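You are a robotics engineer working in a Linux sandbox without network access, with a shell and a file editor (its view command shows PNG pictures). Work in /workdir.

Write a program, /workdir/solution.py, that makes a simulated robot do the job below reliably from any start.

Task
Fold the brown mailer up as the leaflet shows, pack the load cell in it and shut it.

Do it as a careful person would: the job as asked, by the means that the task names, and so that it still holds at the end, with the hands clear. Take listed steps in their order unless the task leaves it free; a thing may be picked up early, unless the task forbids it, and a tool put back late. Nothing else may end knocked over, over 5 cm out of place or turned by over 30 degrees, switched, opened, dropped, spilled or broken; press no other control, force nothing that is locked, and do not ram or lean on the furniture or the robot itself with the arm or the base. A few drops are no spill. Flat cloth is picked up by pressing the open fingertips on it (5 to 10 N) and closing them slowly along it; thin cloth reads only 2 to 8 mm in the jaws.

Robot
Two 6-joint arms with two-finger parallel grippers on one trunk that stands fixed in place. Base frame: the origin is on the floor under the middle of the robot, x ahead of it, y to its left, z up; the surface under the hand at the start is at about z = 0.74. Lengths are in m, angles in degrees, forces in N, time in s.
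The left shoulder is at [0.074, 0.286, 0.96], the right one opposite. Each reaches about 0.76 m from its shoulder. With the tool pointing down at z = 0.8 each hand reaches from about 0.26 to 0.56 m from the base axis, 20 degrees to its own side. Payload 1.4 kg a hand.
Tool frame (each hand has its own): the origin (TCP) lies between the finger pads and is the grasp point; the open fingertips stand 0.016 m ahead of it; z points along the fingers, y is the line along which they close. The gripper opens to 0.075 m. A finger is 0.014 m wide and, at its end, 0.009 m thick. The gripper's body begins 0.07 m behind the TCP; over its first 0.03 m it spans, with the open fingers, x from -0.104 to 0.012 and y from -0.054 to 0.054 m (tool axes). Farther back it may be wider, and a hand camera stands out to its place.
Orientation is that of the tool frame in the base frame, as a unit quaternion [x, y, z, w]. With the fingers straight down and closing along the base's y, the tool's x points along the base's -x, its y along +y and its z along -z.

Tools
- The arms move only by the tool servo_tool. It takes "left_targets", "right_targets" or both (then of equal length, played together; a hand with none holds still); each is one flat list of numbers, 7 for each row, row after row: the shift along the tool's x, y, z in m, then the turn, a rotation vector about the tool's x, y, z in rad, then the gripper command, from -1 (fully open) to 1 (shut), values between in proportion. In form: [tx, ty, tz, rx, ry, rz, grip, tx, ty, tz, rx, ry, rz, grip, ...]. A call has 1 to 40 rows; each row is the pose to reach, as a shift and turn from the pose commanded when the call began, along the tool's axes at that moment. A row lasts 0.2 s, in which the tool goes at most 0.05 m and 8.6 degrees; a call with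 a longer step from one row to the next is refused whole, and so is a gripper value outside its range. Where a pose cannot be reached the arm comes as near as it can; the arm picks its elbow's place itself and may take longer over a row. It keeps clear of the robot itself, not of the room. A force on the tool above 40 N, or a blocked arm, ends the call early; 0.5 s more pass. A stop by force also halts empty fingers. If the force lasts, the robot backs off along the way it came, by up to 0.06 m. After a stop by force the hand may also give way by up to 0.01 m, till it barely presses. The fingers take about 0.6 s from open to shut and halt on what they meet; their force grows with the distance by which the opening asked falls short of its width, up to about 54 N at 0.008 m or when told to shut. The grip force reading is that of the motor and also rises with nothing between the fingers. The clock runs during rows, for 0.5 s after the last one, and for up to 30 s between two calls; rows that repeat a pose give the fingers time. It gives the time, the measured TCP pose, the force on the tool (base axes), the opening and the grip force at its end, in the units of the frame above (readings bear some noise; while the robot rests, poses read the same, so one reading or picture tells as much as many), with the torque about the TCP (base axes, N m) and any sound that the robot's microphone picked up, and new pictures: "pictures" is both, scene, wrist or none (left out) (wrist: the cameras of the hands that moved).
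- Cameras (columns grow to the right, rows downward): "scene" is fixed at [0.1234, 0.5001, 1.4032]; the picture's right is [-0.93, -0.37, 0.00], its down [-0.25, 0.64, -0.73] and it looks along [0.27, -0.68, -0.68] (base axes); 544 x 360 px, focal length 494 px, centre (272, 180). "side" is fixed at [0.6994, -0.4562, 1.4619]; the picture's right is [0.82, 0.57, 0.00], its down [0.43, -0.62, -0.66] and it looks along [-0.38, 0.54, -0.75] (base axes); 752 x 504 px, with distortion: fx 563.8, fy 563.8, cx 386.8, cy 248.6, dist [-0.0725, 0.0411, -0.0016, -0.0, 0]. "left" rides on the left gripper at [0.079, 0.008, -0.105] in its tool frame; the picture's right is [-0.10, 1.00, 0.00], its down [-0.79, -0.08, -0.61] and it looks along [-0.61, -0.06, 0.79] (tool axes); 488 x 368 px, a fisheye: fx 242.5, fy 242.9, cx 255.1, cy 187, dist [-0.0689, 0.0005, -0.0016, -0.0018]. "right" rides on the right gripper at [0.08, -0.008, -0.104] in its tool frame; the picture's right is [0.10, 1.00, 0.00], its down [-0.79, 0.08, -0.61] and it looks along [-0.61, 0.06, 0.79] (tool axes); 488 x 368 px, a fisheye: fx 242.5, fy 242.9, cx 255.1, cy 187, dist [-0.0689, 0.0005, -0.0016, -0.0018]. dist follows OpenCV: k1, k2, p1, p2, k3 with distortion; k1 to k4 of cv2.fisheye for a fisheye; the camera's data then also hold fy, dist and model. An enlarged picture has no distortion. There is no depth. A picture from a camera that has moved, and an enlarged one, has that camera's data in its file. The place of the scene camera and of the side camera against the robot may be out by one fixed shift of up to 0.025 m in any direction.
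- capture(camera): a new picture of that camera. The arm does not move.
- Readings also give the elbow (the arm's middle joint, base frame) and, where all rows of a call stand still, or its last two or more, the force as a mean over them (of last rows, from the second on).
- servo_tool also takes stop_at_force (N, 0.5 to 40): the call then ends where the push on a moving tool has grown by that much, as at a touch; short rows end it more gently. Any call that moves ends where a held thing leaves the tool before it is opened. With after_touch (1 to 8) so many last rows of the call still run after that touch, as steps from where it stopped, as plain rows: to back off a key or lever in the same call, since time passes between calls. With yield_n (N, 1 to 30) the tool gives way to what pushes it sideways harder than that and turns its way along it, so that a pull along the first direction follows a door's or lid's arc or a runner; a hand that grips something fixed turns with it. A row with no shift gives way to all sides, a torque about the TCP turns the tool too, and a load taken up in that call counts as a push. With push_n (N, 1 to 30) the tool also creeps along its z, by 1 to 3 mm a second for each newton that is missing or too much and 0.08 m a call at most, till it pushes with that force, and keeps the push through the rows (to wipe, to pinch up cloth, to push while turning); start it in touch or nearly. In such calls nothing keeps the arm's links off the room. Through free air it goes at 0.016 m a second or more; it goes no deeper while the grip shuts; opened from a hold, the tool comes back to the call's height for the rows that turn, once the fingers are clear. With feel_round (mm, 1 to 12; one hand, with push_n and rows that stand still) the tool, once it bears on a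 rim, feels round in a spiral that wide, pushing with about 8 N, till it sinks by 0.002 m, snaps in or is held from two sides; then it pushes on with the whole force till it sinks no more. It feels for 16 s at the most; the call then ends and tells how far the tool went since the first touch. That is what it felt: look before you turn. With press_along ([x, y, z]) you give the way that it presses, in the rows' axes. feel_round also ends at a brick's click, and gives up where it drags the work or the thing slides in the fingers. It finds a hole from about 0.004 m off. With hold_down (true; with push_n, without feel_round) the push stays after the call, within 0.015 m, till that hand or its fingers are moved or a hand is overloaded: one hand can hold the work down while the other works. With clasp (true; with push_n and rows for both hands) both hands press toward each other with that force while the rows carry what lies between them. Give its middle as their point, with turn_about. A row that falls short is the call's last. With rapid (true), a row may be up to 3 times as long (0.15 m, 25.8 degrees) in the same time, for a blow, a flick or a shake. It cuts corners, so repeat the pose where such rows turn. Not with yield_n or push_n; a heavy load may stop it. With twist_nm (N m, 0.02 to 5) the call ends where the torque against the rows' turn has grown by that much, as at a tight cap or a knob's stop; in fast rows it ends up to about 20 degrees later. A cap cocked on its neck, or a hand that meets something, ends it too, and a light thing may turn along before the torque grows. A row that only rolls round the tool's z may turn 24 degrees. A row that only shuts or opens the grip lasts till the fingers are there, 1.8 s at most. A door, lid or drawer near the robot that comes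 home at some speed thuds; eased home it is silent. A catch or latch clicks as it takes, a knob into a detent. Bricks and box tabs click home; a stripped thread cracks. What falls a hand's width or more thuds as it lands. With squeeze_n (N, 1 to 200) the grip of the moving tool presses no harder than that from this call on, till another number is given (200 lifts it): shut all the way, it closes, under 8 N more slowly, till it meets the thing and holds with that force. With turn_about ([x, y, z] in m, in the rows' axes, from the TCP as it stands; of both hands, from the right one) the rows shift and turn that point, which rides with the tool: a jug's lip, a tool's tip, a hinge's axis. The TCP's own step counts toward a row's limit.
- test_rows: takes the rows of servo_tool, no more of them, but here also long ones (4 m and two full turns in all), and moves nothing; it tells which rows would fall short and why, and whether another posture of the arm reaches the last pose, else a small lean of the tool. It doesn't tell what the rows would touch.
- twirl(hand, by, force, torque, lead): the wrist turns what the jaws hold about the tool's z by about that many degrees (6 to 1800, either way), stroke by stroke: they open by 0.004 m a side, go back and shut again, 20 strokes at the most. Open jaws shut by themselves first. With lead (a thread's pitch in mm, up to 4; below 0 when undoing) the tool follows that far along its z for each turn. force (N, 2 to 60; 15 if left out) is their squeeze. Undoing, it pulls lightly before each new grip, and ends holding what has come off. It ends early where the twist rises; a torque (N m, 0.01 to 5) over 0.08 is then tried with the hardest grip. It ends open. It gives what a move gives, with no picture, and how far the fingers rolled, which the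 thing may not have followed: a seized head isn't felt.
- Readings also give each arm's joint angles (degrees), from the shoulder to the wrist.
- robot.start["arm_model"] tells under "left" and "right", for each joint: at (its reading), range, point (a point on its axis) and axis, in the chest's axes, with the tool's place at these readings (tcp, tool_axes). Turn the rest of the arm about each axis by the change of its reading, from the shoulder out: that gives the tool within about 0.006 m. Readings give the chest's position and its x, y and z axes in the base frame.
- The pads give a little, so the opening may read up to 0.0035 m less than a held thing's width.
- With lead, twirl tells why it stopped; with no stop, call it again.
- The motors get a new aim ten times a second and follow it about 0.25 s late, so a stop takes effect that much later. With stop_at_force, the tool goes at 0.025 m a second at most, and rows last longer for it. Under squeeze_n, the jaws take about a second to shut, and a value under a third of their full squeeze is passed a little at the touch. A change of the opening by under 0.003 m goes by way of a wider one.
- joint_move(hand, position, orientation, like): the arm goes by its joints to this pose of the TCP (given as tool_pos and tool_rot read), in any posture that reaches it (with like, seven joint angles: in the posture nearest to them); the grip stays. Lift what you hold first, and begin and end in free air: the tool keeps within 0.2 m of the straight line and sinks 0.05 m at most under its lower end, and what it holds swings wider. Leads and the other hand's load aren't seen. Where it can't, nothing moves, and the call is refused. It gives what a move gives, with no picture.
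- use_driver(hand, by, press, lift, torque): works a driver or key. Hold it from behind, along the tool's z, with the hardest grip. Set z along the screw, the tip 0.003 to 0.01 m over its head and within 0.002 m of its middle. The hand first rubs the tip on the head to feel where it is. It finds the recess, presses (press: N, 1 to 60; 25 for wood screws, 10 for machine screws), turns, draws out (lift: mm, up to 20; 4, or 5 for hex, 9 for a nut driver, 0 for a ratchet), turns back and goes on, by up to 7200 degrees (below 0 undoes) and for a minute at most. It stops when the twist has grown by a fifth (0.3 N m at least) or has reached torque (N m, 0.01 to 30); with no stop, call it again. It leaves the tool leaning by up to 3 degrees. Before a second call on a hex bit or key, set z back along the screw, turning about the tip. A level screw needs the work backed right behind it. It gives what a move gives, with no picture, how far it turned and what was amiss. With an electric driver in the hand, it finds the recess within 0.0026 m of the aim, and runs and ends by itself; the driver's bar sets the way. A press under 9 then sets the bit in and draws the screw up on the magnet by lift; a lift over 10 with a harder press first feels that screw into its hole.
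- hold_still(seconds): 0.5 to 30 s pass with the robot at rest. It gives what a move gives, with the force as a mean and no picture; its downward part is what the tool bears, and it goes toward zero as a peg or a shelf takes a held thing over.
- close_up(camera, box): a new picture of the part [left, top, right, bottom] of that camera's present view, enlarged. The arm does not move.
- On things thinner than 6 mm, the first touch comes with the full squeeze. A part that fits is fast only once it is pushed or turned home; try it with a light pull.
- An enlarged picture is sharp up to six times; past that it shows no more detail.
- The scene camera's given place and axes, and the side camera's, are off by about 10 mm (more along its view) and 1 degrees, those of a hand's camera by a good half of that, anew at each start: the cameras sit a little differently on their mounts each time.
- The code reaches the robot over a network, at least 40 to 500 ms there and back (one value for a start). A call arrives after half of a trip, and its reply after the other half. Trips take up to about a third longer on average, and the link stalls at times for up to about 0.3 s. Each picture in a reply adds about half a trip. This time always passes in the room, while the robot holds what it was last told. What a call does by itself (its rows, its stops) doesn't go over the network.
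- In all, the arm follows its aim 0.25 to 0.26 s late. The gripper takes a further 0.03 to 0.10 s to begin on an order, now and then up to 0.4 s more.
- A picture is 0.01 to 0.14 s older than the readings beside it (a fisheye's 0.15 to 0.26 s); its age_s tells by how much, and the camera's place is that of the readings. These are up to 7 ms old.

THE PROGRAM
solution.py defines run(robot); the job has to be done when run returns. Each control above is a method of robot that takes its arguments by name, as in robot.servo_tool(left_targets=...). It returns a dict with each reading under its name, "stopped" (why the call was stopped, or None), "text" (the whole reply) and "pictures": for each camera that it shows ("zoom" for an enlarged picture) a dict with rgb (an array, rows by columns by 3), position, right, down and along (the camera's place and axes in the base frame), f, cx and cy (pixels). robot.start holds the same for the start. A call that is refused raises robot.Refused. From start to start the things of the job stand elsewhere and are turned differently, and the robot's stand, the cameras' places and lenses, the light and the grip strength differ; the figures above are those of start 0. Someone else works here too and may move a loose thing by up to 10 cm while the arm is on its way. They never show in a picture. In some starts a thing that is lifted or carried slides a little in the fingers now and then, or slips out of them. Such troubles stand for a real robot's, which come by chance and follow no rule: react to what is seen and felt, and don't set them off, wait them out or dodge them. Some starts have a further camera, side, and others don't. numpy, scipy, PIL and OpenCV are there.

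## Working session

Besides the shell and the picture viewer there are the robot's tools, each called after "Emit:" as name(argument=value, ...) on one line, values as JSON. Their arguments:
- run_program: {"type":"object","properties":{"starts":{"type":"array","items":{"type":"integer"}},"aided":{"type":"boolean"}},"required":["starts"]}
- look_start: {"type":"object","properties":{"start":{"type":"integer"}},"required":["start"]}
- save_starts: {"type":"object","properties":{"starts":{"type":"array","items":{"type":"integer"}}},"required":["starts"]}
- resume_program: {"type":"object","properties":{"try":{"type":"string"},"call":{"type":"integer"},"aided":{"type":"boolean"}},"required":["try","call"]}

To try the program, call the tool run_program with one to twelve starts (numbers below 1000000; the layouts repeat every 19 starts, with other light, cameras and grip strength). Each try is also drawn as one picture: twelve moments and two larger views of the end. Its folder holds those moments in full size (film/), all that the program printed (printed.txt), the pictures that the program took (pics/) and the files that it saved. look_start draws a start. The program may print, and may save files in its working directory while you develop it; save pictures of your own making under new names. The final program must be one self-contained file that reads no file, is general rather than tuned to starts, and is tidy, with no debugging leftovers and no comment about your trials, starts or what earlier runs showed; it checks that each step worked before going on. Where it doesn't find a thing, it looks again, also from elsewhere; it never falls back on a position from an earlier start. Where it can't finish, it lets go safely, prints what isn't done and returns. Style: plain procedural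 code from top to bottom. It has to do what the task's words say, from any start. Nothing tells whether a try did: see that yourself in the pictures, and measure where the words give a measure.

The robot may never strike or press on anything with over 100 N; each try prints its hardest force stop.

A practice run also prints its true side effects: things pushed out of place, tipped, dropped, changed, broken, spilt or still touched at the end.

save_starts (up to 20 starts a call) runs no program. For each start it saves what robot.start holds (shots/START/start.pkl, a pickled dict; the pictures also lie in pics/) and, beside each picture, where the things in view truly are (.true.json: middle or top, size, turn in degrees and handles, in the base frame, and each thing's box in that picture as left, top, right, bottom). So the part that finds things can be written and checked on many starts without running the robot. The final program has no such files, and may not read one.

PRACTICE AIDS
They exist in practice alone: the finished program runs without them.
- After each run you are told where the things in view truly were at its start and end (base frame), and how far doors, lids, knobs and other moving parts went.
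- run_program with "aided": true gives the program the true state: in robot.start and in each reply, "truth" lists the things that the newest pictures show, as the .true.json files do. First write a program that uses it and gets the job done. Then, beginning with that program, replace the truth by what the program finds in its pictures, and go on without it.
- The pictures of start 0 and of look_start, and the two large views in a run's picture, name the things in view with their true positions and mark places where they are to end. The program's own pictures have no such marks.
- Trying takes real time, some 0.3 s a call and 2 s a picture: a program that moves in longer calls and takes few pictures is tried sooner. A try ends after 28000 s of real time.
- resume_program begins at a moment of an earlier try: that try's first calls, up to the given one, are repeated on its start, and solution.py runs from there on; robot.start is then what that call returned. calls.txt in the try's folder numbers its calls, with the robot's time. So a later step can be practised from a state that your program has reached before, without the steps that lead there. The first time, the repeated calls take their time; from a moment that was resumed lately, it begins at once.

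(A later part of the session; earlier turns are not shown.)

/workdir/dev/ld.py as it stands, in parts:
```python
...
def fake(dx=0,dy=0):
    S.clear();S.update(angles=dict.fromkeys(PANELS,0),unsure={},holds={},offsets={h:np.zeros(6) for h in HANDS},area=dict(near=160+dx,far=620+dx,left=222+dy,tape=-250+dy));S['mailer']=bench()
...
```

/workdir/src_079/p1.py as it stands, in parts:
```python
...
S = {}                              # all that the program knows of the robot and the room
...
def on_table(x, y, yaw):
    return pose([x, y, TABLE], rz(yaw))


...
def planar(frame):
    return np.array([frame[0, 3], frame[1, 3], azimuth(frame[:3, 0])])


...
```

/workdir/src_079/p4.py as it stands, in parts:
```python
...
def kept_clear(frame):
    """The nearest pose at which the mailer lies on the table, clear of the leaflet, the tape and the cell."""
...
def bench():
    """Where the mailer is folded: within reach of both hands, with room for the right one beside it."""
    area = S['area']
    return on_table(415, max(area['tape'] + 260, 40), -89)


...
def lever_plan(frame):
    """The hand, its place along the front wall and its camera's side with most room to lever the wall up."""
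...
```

```bash
cd /workdir && cat dev/dry2.py dryall.sh; ls shots | head -40; python3 - <<'EOF'
import json,glob
f=sorted(glob.glob('/workdir/shots/14/pics/*scene*.true.json'))
print(f); print(open(f[0]).read()[:1800])
EOF
```

```text
import sys,time,traceback
for f in 'p1 p2 p3 p4'.split(): exec(compile(open(f'/workdir/src/{f}.py').read(),f,'exec'))
np.set_printoptions(suppress=True,linewidth=200,precision=0)
L={0:(294,-34,-102,368,-214,0,0),1:(427,62,29,379,-207,100,50),2:(384,-75,-61,345,-251,50,0),3:(433,135,-142,408,-113,50,100),4:(444,128,168,586,2,100,100),5:(508,215,-124,585,-58,150,200),6:(283,232,-118,393,-57,0,150),7:(331,88,-96,330,-127,0,150),8:(351,118,-61,596,8,100,100),9:(247,26,-53,415,-170,0,0),10:(400,43,-73,547,-141,50,100),11:(316,95,161,406,-132,0,50),12:(390,60,-1,379,-176,100,50),13:(402,144,158,577,-107,100,150),14:(245,207,-67,437,-1,0,200),15:(331,99,-65,564,11,50,150),16:(356,103,-56,463,-94,50,100),17:(491,187,132,590,-86,100,200),18:(419,126,-120,665,-32,150,150)}
def arm_balls(h,T):
    q=inverse(h,T)[0];R=rz(SIDE[h]*q[0]);p=shoulder(h)+R@[20,0,0];P=[]
    for a,link in zip(q[1:4],LINKS): R=R@ry(a);p=p+R@link;P.append(p)
    return np.array([*np.linspace(P[0],P[1],7),P[2]+R@[-65,0,0],P[2]+R@[-50,0,-45]])
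def dense(T,gap):
    c=hand_corners(T,gap);return ((c[:,:,None]+c[:,None])/2)[:,np.triu_indices(8)[0],np.triu_indices(8)[1]].reshape(-1,3)
class Fake:
    class Refused(Exception): pass
    def __init__(s,lay):
        s.T={h:pose([280,-SIDE[h]*200,970],lean(180,0,0)) for h in HANDS};s.g={h:75 for h in HANDS};s.lay=lay;s.worst={};s.n=0;s.rows=0
    def r(s):
        r={'stopped':None,'clock':0,'pictures':{h:None for h in HANDS}}
        for h in HANDS:
            r[h+'_tool_pos']=s.T[h][:3,3]/1000;r[h+'_tool_rot']=Rotation.from_matrix(s.T[h][:3,:3]).as_quat();r[h+'_opening']=s.g[h]/1000
            if s.g[h]<.1:
                st=s.stack();r[h+'_opening']=(52 if 'carry_cell' in st else 9 if 'seat_tab' in st else 5 if 'fold_wing' in st else 2)/1000
        if 'seat_tab' in s.stack(): r['heard']='click'
        return r
    def stack(s): return [f.name for f in traceback.extract_stack() if f.filename in('p3','p4') and f.name not in('play','move','move_both','attempt','<lambda>')]
    def rec(s,n,v,h):
        if v<s.worst.get(n,(1e9,))[0]: s.worst[n]=(v,h[0]+':'+'/'.join(s.stack()[-3:])+':'+str([f.lineno for f in traceback.extract_stack() if f.filename=='p4'][-1:]))
    def servo_tool(s,**k):
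        rows={h:np.reshape(k[h+'_targets'],(-1,7)) for h in HANDS if h+'_targets' in k};A=dict(s.T);dx,dy=s.lay[5:];s.n+=1
        for i in range(len(list(rows.values())[0])):
            s.rows+=1
            for h,R in rows.items():
                T=A[h]@pose(R[i,:3]*1000,spin(np.degrees(R[i,3:6])));D=inv(s.T[h])@T
                assert norm(D[:3,3])<49.9 and norm(spin_of(D[:3,:3]))<8.55,(D,s.stack())
                same=np.allclose(T,s.T[h]);s.T[h]=T;s.g[h]=37.5*(1-R[i,6])
                if same: continue
                P=dense(T,s.g[h]);B=arm_balls(h,T);o=OTHER[h];OB=arm_balls(o,s.T[o])
                s.rec('reach',inverse(h,T)[1],h)
                s.rec('deck',min(box_distance(P,*DECK),box_distance(B,*DECK)-42),h)
                neck=np.array([[385+dx,-477+dy,822],[415+dx,-337+dy,748]]),np.array([[30,30,83],[24,24,8]])
                s.rec('neck',min(box_distance(P,*neck),box_distance(B,*neck)-42),h)
                s.rec('leaflet',(620+dx+.3*(P[:,2]-740)-P[:,0]).min(),h)
                s.rec('hands',min(box_distance(apply(inv(s.T[o]),P),*hand_boxes(s.g[o])),box_distance(apply(inv(T),dense(s.T[o],s.g[o])),*hand_boxes(s.g[h])),box_distance(apply(inv(s.T[o]),B),*hand_boxes(75))-42,box_distance(apply(inv(T),OB),*hand_boxes(75))-42,norm(B[:,None]-OB,axis=2).min()-84),h)
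                st=s.stack()
                if 'carry_cell' not in st and 'cell' in S: s.rec('cell',box_distance(P,np.array([[*S['cell'],758]]),np.array([[26,26,18]])) if 'shut_lid' not in st and 'square_front' not in st else 99,h)
                if (st[-1]=='travel' or st[-1]=='carry_cell' and T[2,3]>790) and S['mailer'] is not None:
                    C=place_points(placed_panels(S['mailer'],S['angles']),COARSE_RIM[0],COARSE_RIM[2]);s.rec('card',box_distance(apply(inv(T),C),*hand_boxes(s.g[h])),h)
        return s.r()
    def capture(s,**k): return s.r()
    def hold_still(s,**k): return s.r()
    def joint_move(s,hand,position,orientation): s.T[hand]=pose(np.array(position)*1000,Rotation.from_quat(orientation).as_matrix());return s.r()
make_view=lambda h,p:{'hand':h}
def rough_fit(v,f,a,*_):
    a=dict(a)
    if 30<a['front']<40: a['front']=36
    if a['back']==85: a['back']=92
    return a['outerL']+a['outerR'],f,a
fine_fit=lambda v,f,a,*_,**k:(f,a,1)
find_disc=lambda *a:(S['cell'],1)
find_blank=lambda v:(S['mailer'],1)
camera_pose=lambda v:np.eye(4)
solve_calibration=lambda s:(S['mailer'],S['offsets'],S['mounts'],0)
find_work_area=lambda v:S['area']
NOTES=[]
_ft=fingertips
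def fingertips(hand,point=END):
    f=sys._getframe(1)
    return f.f_locals['k']['place'] if f.f_code.co_name=='fold_flap' else _ft(hand,point)
def spy(name,f):
    g=globals()[name]
    def w(*a,**k):
        out=g(*a,**k);NOTES.append(f(a,out));return out
    globals()[name]=w
spy('slide_within_reach',lambda a,o:'slide');spy('wedge_edge',lambda a,o:f'wedge{a[0][0]}');spy('lever_wall',lambda a,o:'lev');spy('carry_cell',lambda a,o:'cell')
spy('grip_wall',lambda a,o:f'grip{a[0][0]}{a[1][2]}/{a[2]:.0f}' if abs(a[1][2])!=48 else '')
_cmd=command;NUD={}
def command(hand,k):
    T=_cmd(hand,k);a=norm(spin_of(T[:3,:3].T@forward(hand,joints_for(hand,k)[0])[:3,:3])) if joints_for(hand,k)[1]<=2 else 0
    if a>3:
        f=[f for f in traceback.extract_stack() if f.filename=='p4'][-1];n=f'{hand[0]}:{f.name}:{f.lineno}';NUD[n]=max(NUD.get(n,0),round(a))
    return T
def dry(i,lay):
    NUD.clear()
    R=Fake(lay);x,y,yaw,cx,cy,dx,dy=lay;S.clear();NOTES.clear();t0=time.time()
    S.update(robot=R,reply=R.r(),mailer=on_table(x,y,yaw),angles=dict.fromkeys(PANELS,0),unsure={},maybe=(),clicked=False,holds={},adrift=set(),aim=dict(R.T),gap=dict(R.g),offsets={h:np.zeros(6) for h in HANDS},cell=np.array([cx,cy]),area=dict(near=160+dx,far=620+dx,left=222+dy,tape=-250+dy))
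    S['mounts']={h:pose([79,0,-105]) for h in HANDS}
    for name,step in STEPS:
        try: step()
        except Trouble as e: NOTES.append(f'\n   FAIL {name}: {e} '+'/'.join(f'{f.name}:{f.lineno}' for f in traceback.extract_tb(e.__traceback__)[1:]));break
    print(i,planar(S['mailer']),R.n,'calls',R.rows,'rows','%.0fs'%(time.time()-t0),*[n for n in NOTES if n])
    print('    ',*[f'{n}={v:.0f}({w})' for n,(v,w) in R.worst.items() if v<(2 if n=='reach' else 12)],*[f'{n}~{a}' for n,a in NUD.items()],flush=True)
if __name__=='__main__':
    for i in [int(a) for a in sys.argv[1:]] or L: dry(i,L[i])
export OMP_NUM_THREADS=1 OPENBLAS_NUM_THREADS=1
(timeout 570 python3 dev/dry2.py 10 0 1 2 3 4 5 6 7 8 > /tmp/a.txt 2>&1 ) & timeout 570 python3 dev/dry2.py 9 11 12 13 14 15 16 17 18 >/tmp/b.txt 2>&1; wait; cat /tmp/a.txt /tmp/b.txt
0
1
10
11
12
13
14
15
16
17
18
2
3
4
5
6
7
8
9
['/workdir/shots/14/pics/000_scene.true.json']
{"time_s": 0.0, "things": [{"name": "brown mailer", "centre": [0.245, 0.207, 0.741], "size": [0.146, 0.088, 0.003], "yaw": -67.0, "tilt": 0, "foot_top_z": [0.74, 0.743], "box": [221, 171, 283, 236]}, {"name": "load cell", "centre": [0.437, -0.001, 0.758], "size": [0.052, 0.06, 0.036], "yaw": -148.0, "tilt": 0, "foot_top_z": [0.74, 0.776], "box": [240, 308, 271, 346]}, {"name": "brown mailer inside", "top": [0.249, 0.209, 0.743], "size": [0.102, 0.061], "yaw": -67.0}, {"name": "red cable nut", "centre": [0.385, -0.277, 0.897], "size": [0.03, 0.03, 0.017], "yaw": -90.0, "tilt": 0, "foot_top_z": [0.888, 0.905]}, {"name": "cable bushing", "centre": [0.385, -0.277, 0.881], "size": [0.022, 0.022, 0.014], "yaw": -90.0, "tilt": 0, "foot_top_z": [0.874, 0.888]}, {"name": "blue head plate", "centre": [0.385, -0.277, 0.869], "size": [0.057, 0.057, 0.012], "yaw": -90.0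, "tilt": 0, "foot_top_z": [0.862, 0.875]}, {"name": "rubber", "centre": [0.385, -0.277, 0.855], "size": [0.048, 0.048, 0.016], "yaw": -90.0, "tilt": 0, "foot_top_z": [0.847, 0.863]}, {"name": "neck disc", "centre": [0.385, -0.277, 0.842], "size": [0.057, 0.057, 0.009], "yaw": -90.0, "tilt": 0, "foot_top_z": [0.838, 0.847]}, {"name": "rubber", "centre": [0.385, -0.277, 0.83], "size": [0.048, 0.048, 0.016], "yaw": -90.0, "tilt": 0, "foot_top_z": [0.822, 0.838]}, {"name": "neck disc", "centre": [0.385, -0.277, 0.817], "size": [0.057, 0.057, 0.009], "yaw": -90.0, "tilt": 0, "foot_top_z": [0.813, 0.822]}, {"name": "rubber", "centre": [0.385, -0.277, 0.805], "size": [0.048, 0.048, 0.016], "yaw": -90.0, "tilt": 0, "foot_top_z": [0.797, 0.813]}, {"name": "neck disc", "centre": [0.385, -0.277, 0.792], "size": [0.057, 0.057, 0.009], "yaw": -90.0, "tilt": 0, "foot_top_z": [0.788, 0.797]}, {"name": "rubber", "centre": [0.385, -0
```

```bash
cd /workdir && for s in 14 0 1 7 3 5 10 12; do echo "#### $s"; awk '/^== 3/,/^== 4/' runs/079_start$s/out.txt | grep -v "left the tool" | cut -c1-170 | head -24; done
```

```text
#### 14
== 3 raise the front wall call 55 t 124.5 
  58 look l [240 208 -66] [-5.4  1.4  1.2]  q 0.97
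  66 look l [308 302 -70] [-7.6  3.   0.4]  q 0.98
  74 look l [299 302 -70] [-7.7  3.5  0.4]  q 0.99
  82 look l [298 302 -70] [-7.7  3.2  0.4]  q 0.99
  90 look l [298 303 -69] [-7.6  4.   0.5]  q 0.99
  98 look l [298 303 -70] [-7.7  3.6  0.4]  q 0.99
  106 look l [298 303 -70] [-7.6  3.6  0.3]  q 0.99
  114 look l [298 303 -70] [-7.6  3.7  0.4]  q 1.00
  122 look l [298 303 -70] [-7.9  3.8  0.3]  q 0.99
  130 look l [298 303 -70] [-7.8  3.5  0.4]  q 1.00
  138 look l [298 302 -70] [-7.8  3.3  0.4]  q 1.00
  146 look l [298 303 -70] [-7.8  3.8  0.4]  q 1.00
  154 look l [298 303 -70] [-8.2  3.6  0.4]  q 1.00
  162 look l [298 303 -70] [-7.8  3.7  0.4]  q 0.99
  170 look l [298 303 -70] [-7.7  3.6  0.3]  q 1.00
  178 look l [299 303 -70] [-7.5  3.9  0.4]  q 1.00
  186 look l [298 303 -70] [-7.5  3.5  0.3]  q 1.00
  194 look l [297 303 -70] [-7.7  3.7  0.3]  q 0.99
>> 194 Trying to raise the front wall: the front wall does not come up.
  202 look l [297 303 -70] [-7.6  4.1  0.4]  q 1.00
  210 look l [297 303 -70] [-7.8  2.7  0.3]  q 0.99
  218 look l [297 303 -70] [-7.7  3.1  0.4]  q 1.00
  226 look l [297 303 -70] [-7.7  2.9  0.4]  q 1.00
#### 0
== 3 raise the front wall call 55 t 128.3 
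  58 look r [ 290  -34 -103] [-4.   0.4 -0.5]  q 1.00
  66 look l [ 369  -40 -103] [-3.4 -4.1 -1. ]  q 1.00
  69 look r [ 368  -36 -103] [-3.6 -0.4 -0.6]  q 1.00
  78 look r [ 369  -38 -103] [-1.3 -1.3 -0.3] front=10/11 q 1.00
  ! 83 ['lever_wall'] stopped stopped in row 12 (right hand): the force on the tool passed its limit at 40 N (the readings are from after th
>> 85 Trying to raise the front wall: stopped in row 12 (right hand): the force on the tool passed its limit at 40 N (the readings are from after the stop); the commanded
  93 look r [ 375  -35 -105] [-2.7  0.  -0.1] front=19/28 q 0.97
  ! 98 ['lever_wall'] stopped stopped in row 12 (right hand): the force on the tool passed its limit at 40 N (the readings are from after th
>> 100 Trying to raise the front wall: stopped in row 12 (right hand): the force on the tool passed its limit at 40 N (the readings are from after the stop); the commande
  108 look r [ 386  -37 -106] [-3.2  0.3 -0.5] front=28/32 q 1.00
  117 look r [ 390  -39 -107] [-1.2 -1.3 -1. ] front=42/43 q 1.00
== 4 raise the back wall call 117 t 270.1 
#### 1
== 3 raise the front wall call 55 t 126.7 
  58 look l [429  65  30] [1.6 2.8 0.8]  q 1.00
  ! 66 ['wedge_edge'] stopped stopped in row 1 (left hand): the arm was blocked (hand on something outside); the commanded pose is now the m
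>> 68 Trying to raise the front wall: stopped in row 1 (left hand): the arm was blocked (hand on something outside); the commanded pose is now the measured one.
  80 look l [432  62  30] [2.1 2.9 0.8] front=0/14 q 0.75 0.72 0.73
  ! 85 ['wedge_edge'] stopped stopped in row 9 (left hand): the arm was blocked; the commanded pose is now the measured one
>> 87 Trying to raise the front wall: stopped in row 9 (left hand): the arm was blocked; the commanded pose is now the measured one.
  99 look l [441  55  30] [2.6 3.5 1.1] front=0/26 q 0.74 0.71 0.73
  ! 104 ['wedge_edge'] stopped stopped in row 9 (left hand): the arm was blocked; the commanded pose is now the measured one
>> 106 Trying to raise the front wall: stopped in row 9 (left hand): the arm was blocked; the commanded pose is now the measured one.
  118 look l [444  53  31] [2.  3.  0.6] front=0/35 q 0.73 0.70 0.73
  127 look l [450  50  31] [4.8 5.8 1.2] front=36/39 q 0.99
  ! 132 ['lever_wall'] stopped stopped in row 5 (left hand): the force on the tool passed its limit at 40 N (the readings are from after the 
>> 134 Trying to raise the front wall: stopped in row 5 (left hand): the force on the tool passed its limit at 40 N (the readings are from after the stop); the commanded 
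FAILED 3
#### 7
== 3 raise the front wall call 55 t 114.0 
  58 look l [338  93 -95] [6.9 5.4 1. ]  q 0.96
  66 look l [355  85 -95] [7.7 5.9 1.3]  q 0.99
  69 look l [354  85 -95] [7.4 6.1 1.3]  q 0.99
  ! 74 ['wedge_edge'] stopped stopped in row 3 (left hand): the force on the tool passed its limit at 40 N (the readings are from after the 
>> 76 Trying to raise the front wall: stopped in row 3 (left hand): the force on the tool passed its limit at 40 N (the readings are from after the stop); the commanded p
  84 look l [354  86 -95] [7.1 6.1 1.4]  q 0.99
  93 look l [353  87 -94] [8.1 7.2 0.9] front=16/17 q 0.98
  102 look l [372  83 -94] [8.2 7.4 1.6] front=36/36 q 0.99
  ! 107 ['lever_wall'] stopped stopped in row 7 (left hand): the force on the tool passed its limit at 40 N (the readings are from after the 
>> 109 Trying to raise the front wall: stopped in row 7 (left hand): the force on the tool passed its limit at 40 N (the readings are from after the stop); the commanded 
  117 look l [374  84 -95] [7.  6.5 1.1] front=36/37 q 0.99
  ! 122 ['lever_wall'] stopped stopped in row 6 (left hand): the force on the tool passed its limit at 40 N (the readings are from after the 
>> 124 Trying to raise the front wall: stopped in row 6 (left hand): the force on the tool passed its limit at 40 N (the readings are from after the stop); the commanded 
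  132 look l [378  84 -95] [7.8 6.5 1. ] front=36/37 q 0.98
  141 look l [378  86 -95] [8.3 8.3 1.3] front=52/52 q 1.00
== 4 raise the back wall call 141 t 274.5 
#### 3
== 3 raise the front wall call 55 t 101.7 
  58 look l [ 444  117 -144] [ 11.4 -18.2  -1.9]  q 1.00
  67 look l [ 441  119 -144] [ 10.8 -19.   -2.1] front=11/13 q 1.00
  76 look l [ 441  118 -144] [ 10.6 -18.9  -2.2] front=23/23 q 1.00
  85 look l [ 441  117 -144] [ 10.4 -18.6  -2.2] front=29/30 q 0.99
  94 look l [ 441  118 -144] [ 10.2 -19.   -2.2] front=42/43 q 1.00
== 4 raise the back wall call 94 t 187.9 
#### 5
== 3 raise the front wall call 55 t 102.1 
  58 look l [ 505  209 -124] [-2.5 -5.9 -0.3]  q 1.00
  67 look l [ 498  215 -124] [-1.5 -4.1  0. ] front=11/12 q 1.00
  76 look l [ 499  215 -124] [-2.  -3.5 -0. ] front=23/24 q 1.00
  85 look l [ 499  216 -124] [-2.2 -3.3 -1. ] front=33/33 q 1.00
  94 look l [ 499  216 -124] [-2.3 -3.4 -1. ] front=42/42 q 1.00
== 4 raise the back wall call 94 t 185.5 
#### 10
== 3 raise the front wall call 55 t 104.0 
  58 look l [405  31 -74] [  5.3 -11.6  -1.5]  q 0.96
  67 look l [404  32 -74] [ 6.5 -9.7 -1. ] front=10/12 q 0.96
  76 look l [403  32 -74] [ 6.2 -9.9 -1.1] front=33/32 q 0.98
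  85 look l [403  32 -74] [  5.9 -10.1  -1.1] front=51/51 q 0.96
== 4 raise the back wall call 85 t 156.8 
#### 12
```

```bash
cd /workdir && cat > /tmp/t1.py <<'EOF'
exec(open('/workdir/dev/ld.py').read())
import time
fake()
S['area']=dict(tape=-36,near=148,left=428,far=532);S['cell']=np.array([462,-36.]);S['mailer']=on_table(240,208,-66)
for yaw in (-126,-111,-96,-81,-66,-51,-36,-21,-6,10):
    t=time.time()
    frames=[kept_clear(on_table(240+x,208+y,yaw)) for x in range(-120,161,40) for y in range(-120,121,60)]
    f=max(frames,key=lambda f:lever_plan(f)[0]-norm(f[:3,3]-S['mailer'][:3,3])/25)
    print(yaw,planar(f),lever_plan(f),'%.1f'%(time.time()-t))
print(planar(kept_clear(bench())))
S['angles'].update(front=55)
print(planar(kept_clear(on_table(415, np.clip(S['area']['tape'] + 140, 0, 60), 5))))
S['angles'].update(back=85)
print(planar(kept_clear(bench())))
EOF
python3 /tmp/t1.py
```

```text
-126 [ 314.  208. -126.] (np.float64(-19.38963782202032), ('left', -22, 0)) 3.8
-111 [ 298.  328. -111.] (np.float64(-16.921365561329807), ('left', -22, 180)) 3.6
-96 [280. 148. -96.] (np.float64(-18.215927090656038), ('left', 22, 0)) 3.5
-81 [240. 208. -81.] (np.float64(-24.63107040843181), ('left', 22, 180)) 3.4
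-66 [301. 155. -66.] (np.float64(-20.974015446209705), ('left', 22, 180)) 3.7
-51 [320. 268. -51.] (np.float64(-13.609912832110524), ('left', 22, 180)) 3.6
-36 [345. 208. -36.] (np.float64(5.900726295148537), ('left', 22, 180)) 3.7
-21 [342. 208. -21.] (np.float64(17.446820661017284), ('left', 22, 180)) 4.4
-6 [339. 208.  -6.] (30, ('left', 22, 180)) 3.8
10 [339. 208.  10.] (30, ('left', 22, 180)) 5.3
[296. 224. -89.]
[339.  75.   5.]
[415. 224. -89.]
```

Emit:
look_start(start=14)

```text
clock: 0.0
left_tool_pos: [0.355, 0.3993, 0.951]
left_tool_rot: [0.004, 1.0, 0.003, 0.0]
left_wrist_force: [-0.7, -0.8, -0.3]
left_ft_torque: [0.02, -0.01, -0.03]
left_opening: 0.0749
left_grip_force: 0.1
left_joint angles: [-16.1, 17.9, 0.0, 90.4, 71.6, 90.3, -16.6]
left_elbow: [0.1574, 0.3301, 1.2112]
right_tool_pos: [0.3152, -0.3503, 0.9468]
right_tool_rot: [0.002, 1.0, -0.004, -0.003]
right_wrist_force: [-0.7, 0.5, -0.2]
right_ft_torque: [0.0, -0.05, -0.01]
right_opening: 0.0749
right_grip_force: 0.0
right_joint angles: [-9.2, 7.5, 0.0, 104.2, 68.5, 90.5, -9.1]
right_elbow: [0.1131, -0.3086, 1.2226]
chest position: [0.0, 0.0001, 0.9598]
chest axes: [[1.0, -0.0004, 0.0], [0.0004, 1.0, 0.0], [0.0, 0.0, 1.0]]
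pictures: runs/080_start14/pics/000_scene.png, runs/080_start14/pics/000_right.png, runs/080_start14/pics/000_left.png, runs/080_start14/pics/000_side.png
```

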